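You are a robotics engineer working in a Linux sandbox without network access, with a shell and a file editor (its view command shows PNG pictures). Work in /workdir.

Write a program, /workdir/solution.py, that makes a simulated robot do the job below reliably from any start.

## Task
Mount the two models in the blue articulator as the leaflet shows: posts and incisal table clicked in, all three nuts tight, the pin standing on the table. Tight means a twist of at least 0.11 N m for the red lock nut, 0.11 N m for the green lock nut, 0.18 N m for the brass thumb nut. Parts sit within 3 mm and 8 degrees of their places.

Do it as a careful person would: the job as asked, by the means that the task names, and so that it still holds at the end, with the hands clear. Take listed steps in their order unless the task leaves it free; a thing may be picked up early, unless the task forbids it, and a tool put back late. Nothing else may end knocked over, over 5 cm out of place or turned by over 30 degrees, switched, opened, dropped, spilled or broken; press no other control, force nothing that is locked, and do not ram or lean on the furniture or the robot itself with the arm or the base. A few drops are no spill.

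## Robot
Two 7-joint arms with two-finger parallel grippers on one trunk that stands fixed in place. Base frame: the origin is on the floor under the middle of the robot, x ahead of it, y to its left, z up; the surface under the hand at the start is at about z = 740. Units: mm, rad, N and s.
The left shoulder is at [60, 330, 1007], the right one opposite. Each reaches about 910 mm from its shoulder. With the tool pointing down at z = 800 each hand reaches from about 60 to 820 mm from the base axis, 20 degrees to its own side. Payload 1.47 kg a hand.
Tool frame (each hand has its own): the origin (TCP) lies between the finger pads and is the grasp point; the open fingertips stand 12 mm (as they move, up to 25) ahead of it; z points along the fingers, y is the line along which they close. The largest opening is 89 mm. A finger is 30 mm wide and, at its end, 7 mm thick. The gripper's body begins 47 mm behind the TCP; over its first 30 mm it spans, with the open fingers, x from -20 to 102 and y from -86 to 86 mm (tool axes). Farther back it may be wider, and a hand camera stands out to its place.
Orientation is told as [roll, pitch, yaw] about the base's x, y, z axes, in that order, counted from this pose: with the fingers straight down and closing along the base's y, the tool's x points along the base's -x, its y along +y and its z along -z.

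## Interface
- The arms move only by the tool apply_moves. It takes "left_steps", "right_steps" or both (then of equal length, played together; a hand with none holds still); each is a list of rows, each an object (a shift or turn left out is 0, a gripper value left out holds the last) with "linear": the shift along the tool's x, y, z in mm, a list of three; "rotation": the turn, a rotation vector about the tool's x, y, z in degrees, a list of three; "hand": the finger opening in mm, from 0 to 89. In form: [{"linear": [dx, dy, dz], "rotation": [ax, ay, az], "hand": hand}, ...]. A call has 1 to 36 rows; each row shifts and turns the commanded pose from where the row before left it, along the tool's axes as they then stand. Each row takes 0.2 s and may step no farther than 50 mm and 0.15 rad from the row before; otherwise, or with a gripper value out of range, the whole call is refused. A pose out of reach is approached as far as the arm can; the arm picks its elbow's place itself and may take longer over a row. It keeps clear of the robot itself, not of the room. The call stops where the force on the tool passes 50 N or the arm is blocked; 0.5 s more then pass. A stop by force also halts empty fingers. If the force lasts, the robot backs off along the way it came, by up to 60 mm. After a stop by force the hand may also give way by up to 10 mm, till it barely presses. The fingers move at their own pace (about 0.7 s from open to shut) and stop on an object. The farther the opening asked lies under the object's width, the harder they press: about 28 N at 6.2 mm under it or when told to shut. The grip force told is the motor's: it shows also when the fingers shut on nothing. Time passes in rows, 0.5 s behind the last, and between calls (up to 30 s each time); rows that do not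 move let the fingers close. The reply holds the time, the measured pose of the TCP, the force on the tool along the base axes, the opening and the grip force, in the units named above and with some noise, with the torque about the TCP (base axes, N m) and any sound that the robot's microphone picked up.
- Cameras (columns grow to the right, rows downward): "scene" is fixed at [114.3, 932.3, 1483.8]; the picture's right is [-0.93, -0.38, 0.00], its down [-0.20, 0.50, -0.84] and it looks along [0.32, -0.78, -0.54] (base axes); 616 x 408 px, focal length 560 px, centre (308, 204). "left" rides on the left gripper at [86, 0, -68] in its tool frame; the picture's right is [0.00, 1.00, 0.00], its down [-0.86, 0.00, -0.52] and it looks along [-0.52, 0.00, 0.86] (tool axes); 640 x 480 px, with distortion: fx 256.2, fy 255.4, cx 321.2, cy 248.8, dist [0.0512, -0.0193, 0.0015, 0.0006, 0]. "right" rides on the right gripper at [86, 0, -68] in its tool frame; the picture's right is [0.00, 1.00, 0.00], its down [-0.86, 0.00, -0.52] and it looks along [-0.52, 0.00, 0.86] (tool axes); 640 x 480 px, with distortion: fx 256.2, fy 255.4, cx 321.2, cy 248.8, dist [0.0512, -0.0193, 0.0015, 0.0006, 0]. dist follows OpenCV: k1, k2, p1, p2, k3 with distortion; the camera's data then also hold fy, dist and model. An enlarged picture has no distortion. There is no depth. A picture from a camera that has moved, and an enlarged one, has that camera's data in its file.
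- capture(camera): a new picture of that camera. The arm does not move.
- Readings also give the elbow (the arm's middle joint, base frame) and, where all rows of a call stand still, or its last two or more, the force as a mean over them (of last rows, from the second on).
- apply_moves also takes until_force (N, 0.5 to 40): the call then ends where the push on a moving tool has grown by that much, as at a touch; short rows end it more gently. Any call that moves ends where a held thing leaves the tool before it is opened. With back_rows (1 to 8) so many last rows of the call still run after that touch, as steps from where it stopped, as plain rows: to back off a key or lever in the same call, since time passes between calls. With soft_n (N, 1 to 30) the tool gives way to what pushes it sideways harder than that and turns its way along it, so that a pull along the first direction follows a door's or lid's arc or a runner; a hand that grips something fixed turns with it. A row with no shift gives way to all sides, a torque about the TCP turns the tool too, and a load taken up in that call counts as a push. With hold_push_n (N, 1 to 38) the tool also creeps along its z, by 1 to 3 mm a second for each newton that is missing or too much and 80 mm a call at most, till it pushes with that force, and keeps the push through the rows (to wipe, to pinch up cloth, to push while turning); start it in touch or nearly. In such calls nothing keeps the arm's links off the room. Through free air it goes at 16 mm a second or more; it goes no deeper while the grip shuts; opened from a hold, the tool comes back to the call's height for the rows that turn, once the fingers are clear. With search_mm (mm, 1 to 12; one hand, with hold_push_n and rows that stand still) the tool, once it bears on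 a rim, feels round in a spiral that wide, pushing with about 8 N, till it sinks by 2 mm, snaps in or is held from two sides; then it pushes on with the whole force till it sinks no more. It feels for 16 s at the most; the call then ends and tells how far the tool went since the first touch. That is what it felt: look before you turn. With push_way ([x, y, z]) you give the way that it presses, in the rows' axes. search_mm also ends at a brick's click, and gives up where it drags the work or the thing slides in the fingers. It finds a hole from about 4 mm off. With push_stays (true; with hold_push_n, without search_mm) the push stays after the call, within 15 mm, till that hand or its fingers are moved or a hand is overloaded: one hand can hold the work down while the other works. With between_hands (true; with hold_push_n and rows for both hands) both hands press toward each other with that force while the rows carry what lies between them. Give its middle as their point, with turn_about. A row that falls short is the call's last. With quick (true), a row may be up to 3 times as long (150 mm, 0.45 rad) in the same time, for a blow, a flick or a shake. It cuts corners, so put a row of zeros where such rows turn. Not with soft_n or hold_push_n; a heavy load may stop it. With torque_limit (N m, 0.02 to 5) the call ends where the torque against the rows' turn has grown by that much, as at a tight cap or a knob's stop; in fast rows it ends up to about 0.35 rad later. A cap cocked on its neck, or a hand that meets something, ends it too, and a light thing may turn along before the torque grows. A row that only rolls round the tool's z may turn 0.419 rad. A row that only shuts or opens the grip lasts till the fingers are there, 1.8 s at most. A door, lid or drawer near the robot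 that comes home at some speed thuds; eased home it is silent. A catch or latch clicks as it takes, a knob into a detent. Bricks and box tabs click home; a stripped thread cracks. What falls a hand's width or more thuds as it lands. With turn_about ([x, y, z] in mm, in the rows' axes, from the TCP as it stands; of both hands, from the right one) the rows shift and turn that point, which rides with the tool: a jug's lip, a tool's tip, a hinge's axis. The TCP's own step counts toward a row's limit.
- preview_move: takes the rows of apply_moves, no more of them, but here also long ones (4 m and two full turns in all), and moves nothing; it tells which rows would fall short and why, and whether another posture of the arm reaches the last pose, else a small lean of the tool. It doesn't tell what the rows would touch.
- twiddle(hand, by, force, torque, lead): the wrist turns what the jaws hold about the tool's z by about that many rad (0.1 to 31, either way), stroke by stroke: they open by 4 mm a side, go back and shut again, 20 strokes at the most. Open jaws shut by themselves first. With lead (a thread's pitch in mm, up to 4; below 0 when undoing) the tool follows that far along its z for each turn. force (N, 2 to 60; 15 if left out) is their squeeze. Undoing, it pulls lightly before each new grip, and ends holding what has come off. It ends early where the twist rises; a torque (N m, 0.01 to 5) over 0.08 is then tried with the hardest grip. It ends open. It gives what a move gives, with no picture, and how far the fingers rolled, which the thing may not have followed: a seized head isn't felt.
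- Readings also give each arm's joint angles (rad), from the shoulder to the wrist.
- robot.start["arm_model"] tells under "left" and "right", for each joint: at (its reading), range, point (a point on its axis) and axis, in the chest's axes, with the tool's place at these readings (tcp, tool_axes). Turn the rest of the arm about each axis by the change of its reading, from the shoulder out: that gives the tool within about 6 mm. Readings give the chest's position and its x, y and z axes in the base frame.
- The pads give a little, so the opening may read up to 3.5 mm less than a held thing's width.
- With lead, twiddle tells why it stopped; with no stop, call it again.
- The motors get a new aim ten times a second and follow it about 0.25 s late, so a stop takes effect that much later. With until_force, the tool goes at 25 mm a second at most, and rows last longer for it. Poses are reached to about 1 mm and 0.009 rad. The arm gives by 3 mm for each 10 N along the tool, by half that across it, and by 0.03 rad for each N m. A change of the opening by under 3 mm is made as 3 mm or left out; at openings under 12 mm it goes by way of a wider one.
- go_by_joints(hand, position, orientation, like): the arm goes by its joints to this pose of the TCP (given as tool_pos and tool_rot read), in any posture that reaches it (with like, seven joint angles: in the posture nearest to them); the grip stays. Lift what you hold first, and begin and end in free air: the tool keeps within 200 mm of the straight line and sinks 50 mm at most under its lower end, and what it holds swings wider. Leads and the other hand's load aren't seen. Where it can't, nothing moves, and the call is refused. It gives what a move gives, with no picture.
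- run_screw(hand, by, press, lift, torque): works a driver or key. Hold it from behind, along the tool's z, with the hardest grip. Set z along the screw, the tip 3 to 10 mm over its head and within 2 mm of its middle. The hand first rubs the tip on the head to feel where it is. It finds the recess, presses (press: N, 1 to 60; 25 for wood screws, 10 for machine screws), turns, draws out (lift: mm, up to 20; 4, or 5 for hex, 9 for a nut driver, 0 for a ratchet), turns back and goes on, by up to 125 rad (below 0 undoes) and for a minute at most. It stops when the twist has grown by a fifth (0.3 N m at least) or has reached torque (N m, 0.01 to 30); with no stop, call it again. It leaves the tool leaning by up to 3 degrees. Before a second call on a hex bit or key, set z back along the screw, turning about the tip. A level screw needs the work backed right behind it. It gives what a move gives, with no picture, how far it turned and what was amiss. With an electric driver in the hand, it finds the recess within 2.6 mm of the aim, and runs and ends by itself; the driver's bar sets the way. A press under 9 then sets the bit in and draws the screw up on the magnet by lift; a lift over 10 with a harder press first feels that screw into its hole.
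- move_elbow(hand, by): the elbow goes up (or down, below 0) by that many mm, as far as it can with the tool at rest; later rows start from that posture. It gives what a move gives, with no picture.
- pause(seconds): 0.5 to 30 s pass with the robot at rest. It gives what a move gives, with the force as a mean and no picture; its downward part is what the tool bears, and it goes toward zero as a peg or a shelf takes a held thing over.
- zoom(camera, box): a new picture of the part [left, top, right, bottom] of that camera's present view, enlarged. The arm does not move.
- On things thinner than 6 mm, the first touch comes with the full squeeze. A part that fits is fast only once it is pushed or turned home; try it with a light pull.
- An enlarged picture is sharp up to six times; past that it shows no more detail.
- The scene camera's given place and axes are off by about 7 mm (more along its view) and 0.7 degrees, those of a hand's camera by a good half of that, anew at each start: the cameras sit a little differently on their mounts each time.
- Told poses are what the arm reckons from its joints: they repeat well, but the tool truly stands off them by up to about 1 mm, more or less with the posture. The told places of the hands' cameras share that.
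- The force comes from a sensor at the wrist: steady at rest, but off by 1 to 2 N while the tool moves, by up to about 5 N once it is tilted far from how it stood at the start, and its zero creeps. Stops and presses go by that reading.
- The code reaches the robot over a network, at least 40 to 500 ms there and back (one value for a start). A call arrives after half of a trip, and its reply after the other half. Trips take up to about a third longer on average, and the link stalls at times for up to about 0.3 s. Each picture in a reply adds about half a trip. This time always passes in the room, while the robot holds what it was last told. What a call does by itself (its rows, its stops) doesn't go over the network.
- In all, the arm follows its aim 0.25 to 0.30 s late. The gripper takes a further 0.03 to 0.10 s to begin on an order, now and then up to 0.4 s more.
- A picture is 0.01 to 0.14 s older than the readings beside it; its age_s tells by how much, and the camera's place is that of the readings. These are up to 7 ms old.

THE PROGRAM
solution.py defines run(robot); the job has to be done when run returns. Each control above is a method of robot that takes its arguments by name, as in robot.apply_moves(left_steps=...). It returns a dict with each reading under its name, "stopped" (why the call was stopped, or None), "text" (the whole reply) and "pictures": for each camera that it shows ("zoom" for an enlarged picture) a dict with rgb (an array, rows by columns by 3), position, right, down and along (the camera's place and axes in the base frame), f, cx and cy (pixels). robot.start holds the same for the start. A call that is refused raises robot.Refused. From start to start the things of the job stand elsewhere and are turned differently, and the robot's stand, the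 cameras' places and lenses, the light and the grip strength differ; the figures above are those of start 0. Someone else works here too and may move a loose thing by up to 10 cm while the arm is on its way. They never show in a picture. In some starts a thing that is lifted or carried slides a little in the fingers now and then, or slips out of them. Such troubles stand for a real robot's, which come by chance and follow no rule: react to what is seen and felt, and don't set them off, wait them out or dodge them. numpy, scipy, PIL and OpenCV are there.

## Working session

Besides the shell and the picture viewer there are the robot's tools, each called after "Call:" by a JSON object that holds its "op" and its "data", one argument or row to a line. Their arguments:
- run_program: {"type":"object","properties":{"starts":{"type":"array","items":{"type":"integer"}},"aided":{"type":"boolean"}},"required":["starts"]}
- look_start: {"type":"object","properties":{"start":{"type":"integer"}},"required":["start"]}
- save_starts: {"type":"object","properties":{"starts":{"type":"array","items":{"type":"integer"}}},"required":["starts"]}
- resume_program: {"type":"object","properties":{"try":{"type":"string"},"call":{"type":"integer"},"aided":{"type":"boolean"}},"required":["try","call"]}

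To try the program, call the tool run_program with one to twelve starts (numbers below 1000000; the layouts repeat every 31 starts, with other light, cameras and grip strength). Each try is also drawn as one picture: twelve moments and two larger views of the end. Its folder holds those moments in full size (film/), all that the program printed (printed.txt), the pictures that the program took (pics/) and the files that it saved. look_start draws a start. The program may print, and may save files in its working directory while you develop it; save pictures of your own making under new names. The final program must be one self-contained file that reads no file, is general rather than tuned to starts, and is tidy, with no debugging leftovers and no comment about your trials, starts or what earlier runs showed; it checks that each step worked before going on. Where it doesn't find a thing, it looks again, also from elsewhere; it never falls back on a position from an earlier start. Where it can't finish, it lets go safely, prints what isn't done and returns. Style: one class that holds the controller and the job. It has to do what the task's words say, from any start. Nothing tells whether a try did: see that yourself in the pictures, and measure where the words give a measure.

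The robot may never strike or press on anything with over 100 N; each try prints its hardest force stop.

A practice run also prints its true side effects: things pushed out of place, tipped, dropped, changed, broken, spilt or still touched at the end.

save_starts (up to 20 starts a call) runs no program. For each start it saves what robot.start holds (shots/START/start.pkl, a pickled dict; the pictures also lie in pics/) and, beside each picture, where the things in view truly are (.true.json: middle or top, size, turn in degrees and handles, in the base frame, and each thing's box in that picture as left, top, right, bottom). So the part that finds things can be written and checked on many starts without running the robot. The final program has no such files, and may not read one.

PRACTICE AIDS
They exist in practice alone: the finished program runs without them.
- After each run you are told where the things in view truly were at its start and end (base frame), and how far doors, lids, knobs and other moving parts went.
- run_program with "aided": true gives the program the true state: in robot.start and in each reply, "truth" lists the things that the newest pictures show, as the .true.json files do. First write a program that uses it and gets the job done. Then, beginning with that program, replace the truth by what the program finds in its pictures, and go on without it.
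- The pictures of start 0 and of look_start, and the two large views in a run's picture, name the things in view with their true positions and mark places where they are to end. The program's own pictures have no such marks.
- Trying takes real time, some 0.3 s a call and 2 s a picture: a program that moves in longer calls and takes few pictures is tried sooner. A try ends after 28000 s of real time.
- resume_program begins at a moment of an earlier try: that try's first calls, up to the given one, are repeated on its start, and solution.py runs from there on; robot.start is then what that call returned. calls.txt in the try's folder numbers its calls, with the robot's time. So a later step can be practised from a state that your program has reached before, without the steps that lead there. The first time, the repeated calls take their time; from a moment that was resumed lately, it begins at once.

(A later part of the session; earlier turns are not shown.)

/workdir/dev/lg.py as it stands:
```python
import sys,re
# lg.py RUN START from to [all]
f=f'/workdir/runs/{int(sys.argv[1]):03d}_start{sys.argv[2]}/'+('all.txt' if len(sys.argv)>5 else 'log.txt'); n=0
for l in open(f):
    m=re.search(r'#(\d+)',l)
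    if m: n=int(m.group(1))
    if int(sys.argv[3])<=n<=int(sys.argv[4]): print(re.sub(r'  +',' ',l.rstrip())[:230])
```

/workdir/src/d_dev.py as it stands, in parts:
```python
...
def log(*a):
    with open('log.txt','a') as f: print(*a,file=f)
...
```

```bash
cd /workdir && python3 dev/lg.py 21 14 313 318 all; python3 dev/lg.py 21 14 232 239 all;  python3 dev/lg.py 21 14 249 260 all; python3 dev/lg.py 21 14 400 421;  python3 dev/lg.py 21 14 538 560; python3 dev/lg.py 21 3 136 141 all
```

```text
 #313 t=558.1 l [703.6, 233.7, 894.0] F [-0.4, 0.2, 0.1] w 25.9 | M [-0.04, -0.06, 0.0] [-0.1 0.7 0.4 1.3 -0.3 1.2 0.2]
 #314 t=559.4 l [705.7, 234.7, 859.0] F [-0.4, 0.4, 0.1] w 25.9 | M [-0.07, -0.07, 0.01] [-0.1 0.8 0.4 1.3 -0.3 1.1 0.2]
 #315 t=561.9 l until_force=6 [705.8, 234.4, 818.4] F [-0.5, 0.5, 0.3] w 25.9 | M [-0.08, -0.07, 0.0] [-0.1 0.8 0.4 1.3 -0.4 1. 0.2]
 #316 t=563.4 l [705.9, 234.2, 818.7] F [-0.4, 0.1, 0.7] w 14.1 | M [-0.11, -0.08, 0.0] [-0.1 0.8 0.4 1.3 -0.4 1. 0.2]
 #317 t=565.1 l [705.5, 234.3, 860.2] F [-0.2, 0.4, -0.4] w 14.1 | M [-0.06, -0.04, 0.0] [-0.1 0.8 0.4 1.3 -0.3 1.1 0.2]
 #318 t=568.3 l [658.3, 27.6, 871.2] F [-0.6, 0.2, -0.5] w 14.1 | M [-0.03, -0.1, -0.01] [ 0.2 0.8 0.4 1.1 -0.3 1.2 0.9]
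 #233 t=409.6 l [496.3, -131.7, 839.1] F [-0.2, 0.0, -0.2] w 63.7 | M [-0.01, -0.04, 0.01] [ 0.2 0.9 0.9 1.4 -0.8 1.2 -1.6]
 #234 t=410.9 l [495.4, -130.3, 803.9] F [-0.2, 0.0, -0.2] w 63.7 | M [-0.01, -0.04, -0.01] [ 0.2 1. 0.9 1.4 -0.8 1.1 -1.5]
 #235 t=413.4 l until_force=6 [495.3, -130.2, 764.4] F [-0.3, -0.1, 0.2] w 63.7 | M [0.01, -0.04, 0.0] [ 0.2 1. 0.9 1.4 -0.8 1.1 -1.5]
 #236 t=415.1 l [495.2, -130.1, 764.4] F [-0.3, -0.2, 0.1] w 0.0 | M [0.02, -0.05, 0.0] [ 0.2 1. 0.9 1.4 -0.8 1.1 -1.5]
 #237 t=416.8 l [495.3, -130.2, 764.8] F [-0.1, -0.1, 0.1] w 64.0 | M [0.0, -0.03, 0.01] [ 0.2 1. 0.9 1.4 -0.8 1.1 -1.5]
 #238 t=418.9 l [495.3, -130.6, 824.7] F [-0.3, -0.2, -0.5] w 64.0 | M [0.02, -0.05, 0.0] [ 0.2 0.9 0.9 1.4 -0.8 1.2 -1.6]
 #239 t=420.4 l [495.7, -130.4, 839.7] F [-0.2, -0.1, -0.2] w 88.8 | M [0.02, -0.04, 0.0] [ 0.2 0.9 0.9 1.4 -0.8 1.2 -1.6]
 #250 t=436.9 r [570.5, -161.1, 838.7] F [-0.1, -0.4, 0.7] w 63.7 | M [0.06, -0.01, 0.0] [-2. -0.6 2.2 1.9 0.6 1. -0.2]
 #251 t=438.2 r [570.0, -161.4, 803.2] F [-0.2, -0.2, 0.6] w 63.7 | M [0.03, -0.04, 0.0] [-2. -0.7 2.2 1.9 0.7 0.9 -0.3]
 #252 t=440.7 r until_force=6 [570.1, -161.0, 763.3] F [-0.8, -0.1, 1.1] w 63.7 | M [0.02, -0.11, 0.0] [-2. -0.8 2.3 1.9 0.8 0.8 -0.3]
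 #253 t=442.3 r [570.1, -161.0, 763.5] F [-0.7, -0.2, 1.1] w 51.5 | M [0.01, -0.09, -0.01] [-2. -0.8 2.3 1.9 0.8 0.8 -0.3]
 #254 t=444.0 r [570.1, -161.5, 803.6] F [0.0, -0.4, 0.1] w 51.5 | M [0.06, 0.0, -0.01] [-2. -0.7 2.2 1.9 0.7 0.9 -0.3]
 #255 t=447.6 r [458.4, -531.2, 985.4] F [-0.2, 0.0, 0.2] w 51.5 | M [0.01, -0.03, 0.0] [-2.1 0.4 1.8 2.1 -0.4 1.2 -1.2]
 #256 t=448.9 r [460.9, -530.3, 987.3] F [-0.3, -0.5, 0.6] w 51.5 | M [0.07, -0.04, 0.0] [-2.1 0.4 1.8 2.1 -0.4 1.2 -1.2]
 #258 t=450.1 r [460.9, -530.3, 987.2] F [-0.3, -0.4, 0.6] w 51.5 | M [0.07, -0.04, 0.0] [-2.1 0.4 1.8 2.1 -0.4 1.2 -1.2]
 #259 t=454.9 r [624.5, -32.6, 886.3] F [-0.5, -0.6, 0.1] w 51.2 | M [0.09, -0.06, 0.0] [-2.1 -0.9 2.2 1.3 0.7 1.3 1.2]
 #260 t=456.2 r [623.4, -33.7, 888.2] F [-0.3, -0.1, 0.1] w 51.2 | M [0.02, -0.04, 0.0] [-2.1 -0.9 2.2 1.3 0.7 1.3 1.2]
 #401 held upper arm 0.75 change [-0.1 -0.1 0.1] rpy[ 0.2 -0.1 -0.1] w=33.9 err[-0.7 0.3 -0.1] 0
 #402 measure frame 0.73 [621.6 -30.7 739.7] rpy[ 0.2 0.1 -72.3] d=[-0.5 -1.2 -0.3] err[-0.6 0.3 0.2] -0
 #405 t=765.3 r until_force=5 [625.0, -29.2, 848.3] F [0.0, -0.3, 1.1] w 33.9 | stopped in row 17 (right hand): TOUCH;
 #406 t=768.0 r hold_push_n=7.8 soft_n=1 [625.2, -29.0, 848.2] F [-0.1, -0.1, 5.9] w 33.9 |
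 offset [-0.4 0.3 6.4] rpy[-0.1 -0.3 0.2] F[-0.1 -0.1 5.9] bias -0.2
 #409 held upper arm 0.76 change [0. 0. 0.] rpy[ 0. 0.1 -0. ] w=33.9 err[-0.2 0.1 0.6] 0
 #410 measure frame 0.74 [621.7 -30.7 740. ] rpy[ 0.2 0.1 -72.4] d=[ 0.1 0.1 -0. ] err[-0.5 0.3 0.4] -0
 #413 t=778.6 r until_force=5 [625.6, -29.5, 848.5] F [-0.5, -0.6, 1.4] w 33.9 | stopped in row 18 (right hand): TOUCH;
 #414 t=781.3 r hold_push_n=7.8 soft_n=1 [625.4, -29.5, 848.5] F [-0.4, -0.3, 6.3] w 33.9 |
 offset [-0.1 0.4 6.7] rpy[ 0.1 0.2 -0.3] F[-0.4 -0.3 6.3] bias -0.2
!! search upper arm
 #415 t=785.3 r hold_push_n=9.8 search_mm=4 [625.1, -31.8, 842.3] F [0.0, -0.3, 1.7] w 33.9 | the right tool went since the first touch: [-0.2, -2.4, -6.1] / stopped in row 10 (right hand): it sank and bears again, or is held from
 #416 t=788.0 r hold_push_n=7.8 soft_n=1 [625.3, -31.6, 842.3] F [-0.4, 0.0, 5.7] w 33.9 |
 offset [ 1.9 -0.3 0.5] rpy[0.3 0.2 0.4] F[-0.4 0. 5.7] bias -0.2
 #421 measure frame 0.74 [621.7 -31. 739.7] rpy[ 0.2 0. -72.5] d=[ 0.3 -0.1 -0.3] err[-0.6 0. 0.2] -0
 #538 t=1309.4 r until_force=5 [624.6, -30.2, 866.7] F [-1.3, -0.3, 1.9] w 27.5 | stopped in row 9 (right hand): TOUCH;
 #539 t=1312.1 r hold_push_n=4.5 soft_n=1 [624.2, -30.1, 866.6] F [-0.9, -0.7, 4.2] w 27.5 |
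 offset [-0.4 -0.9 14.5] rpy[-0.3 -0.3 -0.4] F[-0.9 -0.7 4.2] bias 1.5
 #542 held brass nut 0.89 change [-0. -0.1 0. ] rpy[-0. 0. -0.] w=27.5 err[0.3 0.6 0.5]
 #543 measure frame 0.73 [622. -30.2 739.8] rpy[ 0.2 0. -72.8] d=[-0.2 0.3 -0.2] err[-0.3 -0.2 0.2] 0
 #546 t=1320.1 r until_force=5 [624.2, -29.8, 866.5] F [-1.0, 0.0, 1.9] w 27.5 | stopped in row 7 (right hand): TOUCH;
 #547 t=1322.8 r hold_push_n=4.1 soft_n=1 [623.7, -29.6, 866.5] F [0.0, -0.3, 4.1] w 27.5 |
 offset [-0.2 -0.2 14.5] rpy[-0.1 0.3 0.1] F[ 0. -0.3 4.1] bias 1.1
!! search brass nut
 #548 t=1329.2 r hold_push_n=11.1 search_mm=4 [623.7, -32.2, 858.5] F [-1.0, -0.3, 3.0] w 27.2 | the right tool went since the first touch: [0.1, -3.0, -8.2] / stopped in row 10 (right hand): it sank and bears again, or is held fr
 #549 t=1331.9 r hold_push_n=4.1 soft_n=1 [624.2, -32.0, 858.4] F [-1.6, -0.2, 3.8] w 27.2 |
 offset [-2.4 -0.1 6.4] rpy[-0.2 -0.2 -0.1] F[-1.6 -0.2 3.8] bias 1.1
 #554 t=1341.2 r hold_push_n=4.1 soft_n=1 [622.5, -30.7, 858.3] F [-1.1, -1.0, 4.3] w 27.2 |
 #555 t=1403.7 r twiddle by=31 force=15 torque=0.08 lead=1.0 [621.6, -30.1, 856.3] F [-1.0, -0.5, 1.5] w 41.3 | fingers rolled: 18.85 / strokes: 7
 #556 t=1463.5 r twiddle by=31 force=15 torque=0.08 lead=1.0 [621.0, -29.3, 854.1] F [-0.7, -0.3, 1.2] w 41.6 | fingers rolled: 15.708 / strokes: 6
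 #557 t=1496.8 r twiddle by=31 force=15 torque=0.08 lead=1.0 [621.6, -29.7, 854.4] F [-0.7, -0.1, 1.1] w 41.3 | fingers rolled: 3.194 / strokes: 4 / stopped: the twist at the wrist rose to the torque asked for
 #136 t=252.4 r [651.9, 27.1, 837.1] F [0.2, -0.1, -0.4] w 74.1 | M [0.01, 0.01, 0.01] [ 0.4 0.8 0.2 1.4 -0.5 0.8 0.9]
 #137 t=253.8 r [652.6, 27.5, 804.8] F [-0.1, -0.2, -0.2] w 74.1 | M [0.02, 0.0, 0.0] [ 0.4 0.8 0.2 1.4 -0.5 0.7 0.9]
 #138 t=256.3 r until_force=6 [652.5, 27.5, 764.7] F [-0.2, -0.3, -0.1] w 74.1 | M [0.02, -0.02, 0.01] [ 0.4 0.9 0.2 1.4 -0.5 0.7 1. ]
 #139 t=258.0 r [652.5, 27.6, 765.0] F [0.1, -0.2, -0.1] w 61.9 | M [0.03, 0.02, 0.02] [ 0.4 0.9 0.2 1.4 -0.5 0.7 1. ]
 #140 t=259.7 r [653.1, 28.2, 804.4] F [0.1, -0.1, -0.9] w 61.9 | M [0.0, 0.01, 0.01] [ 0.4 0.8 0.2 1.4 -0.5 0.8 0.9]
 #141 t=261.5 r [676.6, -136.2, 824.3] F [0.4, -0.7, -0.1] w 19.4 | stopped in row 5 (right hand): the held thing left the tool; the commanded pose is now the measured one M [0.08, 0.03, 0.02] [ 0.1 0.6 0.2 1.7 -0.4 0.6 0.7]
```

```bash
cd /workdir && python3 dev/lg.py 21 1 262 272; python3 dev/lg.py 21 1 296 312 | grep -v "measure frame"; python3 dev/lg.py 21 2 263 273; cat > dev/scores.py <<'E'
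import sys,glob,re,collections,numpy as np
D=collections.defaultdict(list)
for r in sys.argv[1:]:
  for f in glob.glob(f'/workdir/runs/{int(r):03d}_*/log.txt'):
    for l in open(f):
        m=re.match(r'\s+#(\d+) (measure|held) ([a-z ]+) (\d\.\d\d) .*err\[([^\]]*)\]',l)
        if m:
            e=np.array(m.group(5).split(),float); D[m.group(2),m.group(3),np.linalg.norm(e)<(9 if int(m.group(1))<75 else 3.5)].append(float(m.group(4)))
for k in sorted({k[:2] for k in D}):
    g,b=sorted(D[k+(True,)]),sorted(D[k+(False,)]); print(*k,len(g),'good',g[:3],np.median(g),'bad',b[-3:])
E
python3 dev/scores.py 20 21
```

```text
 #266 held green post 0.69 change [ 0.1 -0.3 0.1] rpy[-0.4 0.1 -0.3] w=14.0 err[ 0.7 -0.4 0.5] 0 tilt 1
 #267 measure frame 0.76 [ 660.2 -191.7 739.8] rpy[ 0.1 -0. -94.5] d=[-0.2 0.5 -0.2] err[ 0.7 -0.2 0.3] -1
 #270 t=481.8 r until_force=5 [701.6, -240.8, 815.9] F [0.2, -0.3, 0.5] w 14.0 | stopped in row 20 (right hand): TOUCH;
 #271 t=484.5 r hold_push_n=7.7 soft_n=1 [701.4, -240.9, 815.8] F [0.4, -0.7, 7.2] w 14.0 |
 offset [-0. 0.4 1.3] rpy[ 0.5 -0.1 0.2] F[ 0.4 -0.7 7.2] bias -0.3
 #297 held red post 0.70 change [-0.3 -0.2 0. ] rpy[-0.5 -0.1 -0.1] w=14.0 err[ 0.6 -0.8 0.7] -0 tilt 1
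 #301 t=534.8 r until_force=5 [709.1, -147.5, 831.6] F [0.1, -0.4, 0.5] w 14.0 | stopped in row 8 (right hand): TOUCH;
 #302 t=537.5 r hold_push_n=7.4 soft_n=1 [708.9, -147.6, 831.6] F [1.1, -0.1, 5.8] w 14.0 |
 offset [-1.6 0.4 17.3] rpy[0.4 0.2 0.3] F[ 1.1 -0.1 5.8] bias -0.6
!! search red post
 #303 t=542.0 r hold_push_n=9.4 search_mm=4 [707.0, -149.2, 815.7] F [0.6, 0.2, 0.9] w 14.0 | the right tool went since the first touch: [-1.7, -1.6, -15.8] / stopped in row 10 (right hand): it sank and bears again, or is held fro
 #304 t=544.7 r hold_push_n=7.4 soft_n=1 [706.6, -149.0, 815.5] F [0.9, -0.2, 5.9] w 14.0 |
 offset [ 0.9 -1.7 1.2] rpy[ 0.4 -0.6 0.2] F[ 0.9 -0.2 5.9] bias -0.6
 #264 held green post 0.61 change [-0.2 1. -0.3] rpy[ 0.7 -0. 0.3] w=13.9 err[ 1.2 -1.2 0.7] 0
 #265 measure frame 0.76 [616.4 19.5 740.1] rpy[ 0.2 -0. -90.4] d=[ 0.8 -0.5 0.1] err[-0.1 -2.4 0.6] 1
 #268 t=474.6 l until_force=5 [665.2, -27.1, 832.4] F [0.1, -0.5, 0.7] w 13.9 | stopped in row 9 (left hand): TOUCH;
 #269 t=477.3 l hold_push_n=8.0 soft_n=1 [665.6, -27.2, 832.3] F [0.1, -0.5, 7.2] w 13.9 |
 offset [ 0.5 -0.8 17.4] rpy[-0.4 -0.1 -0.1] F[ 0.1 -0.5 7.2] bias 0.0
!! search green post
 #270 t=481.6 l hold_push_n=10.0 search_mm=4 [665.4, -27.7, 816.7] F [0.3, 0.2, 1.5] w 13.9 | the left tool went since the first touch: [-0.2, -0.6, -15.6] / stopped in row 10 (left hand): it sank and bears again, or is held from 
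 #271 t=484.4 l hold_push_n=8.0 soft_n=1 [665.7, -27.7, 816.5] F [-0.8, 0.7, 7.5] w 13.9 |
 offset [-0. -0.7 1.6] rpy[-0.4 0.7 -0.2] F[-0.8 0.7 7.5] bias 0.0
held bite record 5 good [0.58, 0.58, 0.59] 0.59 bad []
held black plate 6 good [0.6, 0.61, 0.62] 0.63 bad []
held brass nut 6 good [0.89, 0.89, 0.89] 0.895 bad []
held green nut 7 good [0.79, 0.82, 0.88] 0.88 bad []
held green post 5 good [0.58, 0.6, 0.61] 0.61 bad []
held incisal table 6 good [0.84, 0.84, 0.84] 0.845 bad []
held lower model 6 good [0.47, 0.48, 0.48] 0.49 bad []
held pin 5 good [0.69, 0.77, 0.79] 0.79 bad []
held red nut 6 good [0.87, 0.93, 0.93] 0.935 bad []
held red post 5 good [0.58, 0.59, 0.64] 0.64 bad [0.28, 0.3, 0.34]
held upper arm 7 good [0.65, 0.73, 0.74] 0.75 bad []
held upper model 8 good [0.61, 0.62, 0.63] 0.655 bad []
held white plate 8 good [0.59, 0.64, 0.64] 0.655 bad []
measure bite record 16 good [0.58, 0.61, 0.61] 0.64 bad []
measure black plate 15 good [0.66, 0.71, 0.71] 0.76 bad []
measure brass nut 15 good [0.72, 0.73, 0.75] 0.81 bad []
measure frame 232 good [0.57, 0.58, 0.59] 0.75 bad [0.73, 0.74, 0.76]
measure green nut 17 good [0.64, 0.65, 0.66] 0.73 bad [0.12, 0.13, 0.19]
measure green post 10 good [0.7, 0.7, 0.72] 0.775 bad []
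measure incisal table 16 good [0.65, 0.75, 0.75] 0.83 bad [0.25, 0.27, 0.29]
measure lower model 18 good [0.47, 0.47, 0.47] 0.545 bad [0.19, 0.2]
measure pin 11 good [0.56, 0.68, 0.72] 0.79 bad []
measure rack 1 good [0.83] 0.83 bad []
measure red nut 15 good [0.65, 0.67, 0.71] 0.79 bad []
measure red post 10 good [0.73, 0.73, 0.76] 0.785 bad []
measure upper arm 17 good [0.11, 0.67, 0.68] 0.75 bad [0.14, 0.14, 0.15]
measure upper model 18 good [0.55, 0.59, 0.6] 0.68 bad []
measure white plate 18 good [0.71, 0.72, 0.72] 0.745 bad [0.01, 0.02]
```

```bash
cd /workdir && grep -n "REFUSED" runs/02[01]*/log.txt | cut -c1-120 | head; for k in 1 2 3 14; do echo start $k; grep "go_by" runs/021_start$k/all.txt | sed 's/F \[.*M \[[^]]*\]//' ; done; grep " r " runs/021_start14/all.txt | sed 's/F \[.*M \[[^]]*\]//' | awk 'NR%6==0' | head -24; python3 dev/lg.py 21 14 263 272
```

```text
runs/021_start1/log.txt:42:REFUSED go_by_joints it found no way there; nothing moved
runs/021_start14/log.txt:118:REFUSED go_by_joints it found no way there; nothing moved
runs/021_start2/log.txt:170:REFUSED go_by_joints it found no way there; nothing moved
start 1
   #1 t=4.4 l go_by_joints [460.3, 528.8, 987.2]  [-0.4 -0.1 -0.1  2.1 -0.   1.2 -1.5]
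   #2 t=10.0 r go_by_joints [459.8, -530.0, 986.8]  [-0.6 -0.1  0.1  2.1  0.   1.1 -1.5]
   #12 t=28.2 l go_by_joints [460.0, 530.6, 987.5]  [-0.5 -0.1 -0.   2.1  0.   1.2 -1.5]
   #111 t=209.3 r go_by_joints [460.4, -529.9, 986.8]  [-0.5 -0.1  0.   2.1  0.   1.1 -1.5]
start 2
   #1 t=4.1 l go_by_joints [459.5, 530.6, 986.6]  [-0.4 -0.1 -0.   2.1 -0.   1.1 -1.5]
   #2 t=7.0 r go_by_joints [459.8, -530.5, 987.5]  [-0.4 -0.1 -0.   2.1 -0.   1.2 -1.5]
   #12 t=24.7 l go_by_joints [460.1, 530.7, 986.8]  [-0.5 -0.1  0.   2.1  0.   1.1 -1.5]
   #77 t=139.1 r go_by_joints [459.7, -530.0, 987.6]  [-0.5 -0.1  0.1  2.1  0.   1.1 -1.5]
   #211 t=370.7 r go_by_joints [459.6, -530.3, 986.7]  [-0.4 -0.1 -0.1  2.1 -0.   1.1 -1.5]
start 3
   #1 t=4.6 l go_by_joints [460.7, 528.9, 986.6]  [-0.4 -0.1 -0.   2.1 -0.   1.2 -1.5]
   #10 t=30.2 l go_by_joints [459.8, 530.2, 986.8]  [-0.5 -0.1  0.   2.1  0.   1.1 -1.5]
   #17 t=43.8 r go_by_joints [460.1, -530.5, 986.7]  [-0.5 -0.1  0.   2.1  0.   1.2 -1.5]
start 14
   #2 t=8.8 l go_by_joints [459.8, 530.2, 986.7]  [-0.4 -0.1 -0.   2.1 -0.   1.1 -1.5]
   #3 t=11.8 r go_by_joints [459.8, -530.2, 987.4]  [-0.4 -0.1 -0.1  2.1 -0.   1.1 -1.5]
   #11 t=27.6 l go_by_joints [459.3, 530.2, 986.9]  [-0.5 -0.1  0.   2.1  0.   1.2 -1.5]
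   #274 t=480.9 r go_by_joints [459.7, -529.8, 986.9]  [-0.6 -0.1  0.1  2.1  0.   1.1 -1.5]
   #20 t=41.6 r  [460.2, -530.5, 985.6]  [-1.  -0.1  0.5  2.1  0.1  1.1 -1.6]
   #42 t=93.7 r  [460.2, -531.0, 987.1]  [-0.4 -0.1 -0.   2.1 -0.   1.1 -1.5]
   #75 t=138.5 r  until_force=6 [715.4, -64.1, 780.3]  [ 0.1  1.1  0.6  1.  -0.6  1.1  0.7]
   #82 t=156.7 r  [558.0, 142.2, 839.2]  [ 0.3  1.1  1.   1.  -0.9  1.4 -1.3]
   #89 t=170.7 r  [622.9, -32.7, 831.0]  [-0.1  0.9  0.8  1.4 -0.6  1.1  0.5]
   #97 t=183.2 r  [621.3, -33.1, 805.4]  [-0.   0.9  0.7  1.4 -0.6  1.1  0.5]
   #106 t=195.7 r  until_force=6 [822.4, -115.1, 769.5]  [ 0.2  1.2  0.4  0.9 -0.8  0.8  1. ]
   #113 t=208.0 r  until_force=4 [431.9, -39.6, 770.3]  [ 0.2  0.3  0.4  2.4 -1.3  0.4  1.9]
   #120 t=218.6 r  [429.8, -39.3, 842.2]  [ 0.   0.2  0.7  2.2 -0.2  0.8  0.8]
   #128 t=229.6 r  [563.5, -49.1, 794.3]  [ 0.   0.7  0.6  1.7 -0.4  0.9  0.5]
   #134 t=241.5 r  [562.0, -50.3, 844.0]  [ 0.   0.6  0.6  1.7 -0.4  1.   0.4]
   #140 t=252.3 r  until_force=5 [563.1, -49.3, 793.1]  [ 0.1  0.6  0.5  1.8 -0.4  0.8  0.5]
   #146 t=266.5 r  [557.0, -53.3, 861.7]  [ 0.   0.5  0.6  1.7 -0.3  1.   0.4]
   #156 t=278.6 r  [450.9, 79.3, 801.6]  [ 0.3  0.6  0.5  1.8 -0.4  0.8  1. ]
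   #164 t=291.9 r  [636.5, -28.0, 781.4]  [ 0.2  1.   0.5  1.2 -0.4  1.2  0.4]
   #244 t=430.1 r  [370.8, -288.2, 1012.2]  [-0.5 -1.2  0.6  2.8  0.7  1.  -0.4]
   #253 t=442.3 r  [570.1, -161.0, 763.5]  [-2.  -0.8  2.3  1.9  0.8  0.8 -0.3]
   #260 t=456.2 r  [623.4, -33.7, 888.2]  [-2.1 -0.9  2.2  1.3  0.7  1.3  1.2]
   #268 t=468.9 r  [622.8, -34.0, 863.2]  [-2.1 -0.9  2.2  1.4  0.8  1.3  1.1]
   #297 t=528.5 r  [683.4, -62.8, 895.4]  [ 0.2  0.8  0.3  1.  -0.2  1.3  0.2]
   #303 t=542.7 r  hold_push_n=1.4 soft_n=2 [681.0, -63.8, 850.7]  [ 0.2  0.9  0.3  1.1 -0.2  1.2  0.2]
   #378 t=711.2 r  [629.3, -264.9, 841.1]  [-0.1  0.5  0.2  1.8 -0.1  0.9 -0.5]
   #384 t=724.3 r  [446.9, 120.8, 822.5]  [ 0.6  0.6  0.3  1.7 -0.2  0.9  1. ]
   #391 t=734.6 r  [446.9, 120.5, 836.8]  [ 0.6  0.6  0.3  1.7 -0.2  0.9  1. ]
 #265 t=462.6 r until_force=5 [624.0, -33.8, 833.9] F [-0.4, 0.4, 1.5] w 51.2 | stopped in row 11 (right hand): TOUCH;
 #266 t=465.3 r hold_push_n=8.3 soft_n=1 [624.2, -33.6, 833.6] F [-0.7, 0.6, 7.4] w 51.2 |
 offset [1.3 1. 0.1] rpy[ 0. -0.5 -0.2] F[-0.7 0.6 7.4] bias 0.3
 #271 measure frame 0.68 [622.3 -32.1 740.5] rpy[ -0.1 0. -73.6] d=[-0. -0.2 0.5] err[0. 0.1 1. ] 0
 #272 measure white plate 0.83 [623.4 -32.3 808.8] rpy[ -0. -0.1 -73.4] d=[ 0.6 1. -0.3] err[-0.6 0.7 -0.2] -0
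==== green post: call 272 t=472.3
PICK green post left lean 16 cost 33
```

```bash
cd /workdir; ls; wc -l src/*.py; cat build.sh; ls runs | tail -20
```

```text
__pycache__
build.sh
dev
pics
runs
shots
solution.py
src
src_v1
start0
tools_layout.py
  409 src/a_geo.py
  175 src/b_parts.py
  709 src/c_job.py
  111 src/d_dev.py
    4 src/e_run.py
 1408 total
#!/bin/bash
# usage: build.sh [experiment.py]
cd /workdir
if [ -n "$1" ]; then cat src/a_geo.py src/b_parts.py src/c_*.py src/d_dev.py "$1" > solution.py; else cat src/a_geo.py src/b_parts.py src/c_*.py src/e_run.py > solution.py; fi
python3 -m py_compile solution.py
016_start0
017_start0
018_start0
019_start0
019_start1
019_start10
019_start11
019_start2
019_start3
019_start4
019_start5
019_start6
019_start7
019_start8
019_start9
020_start0
021_start1
021_start14
021_start2
021_start3
```

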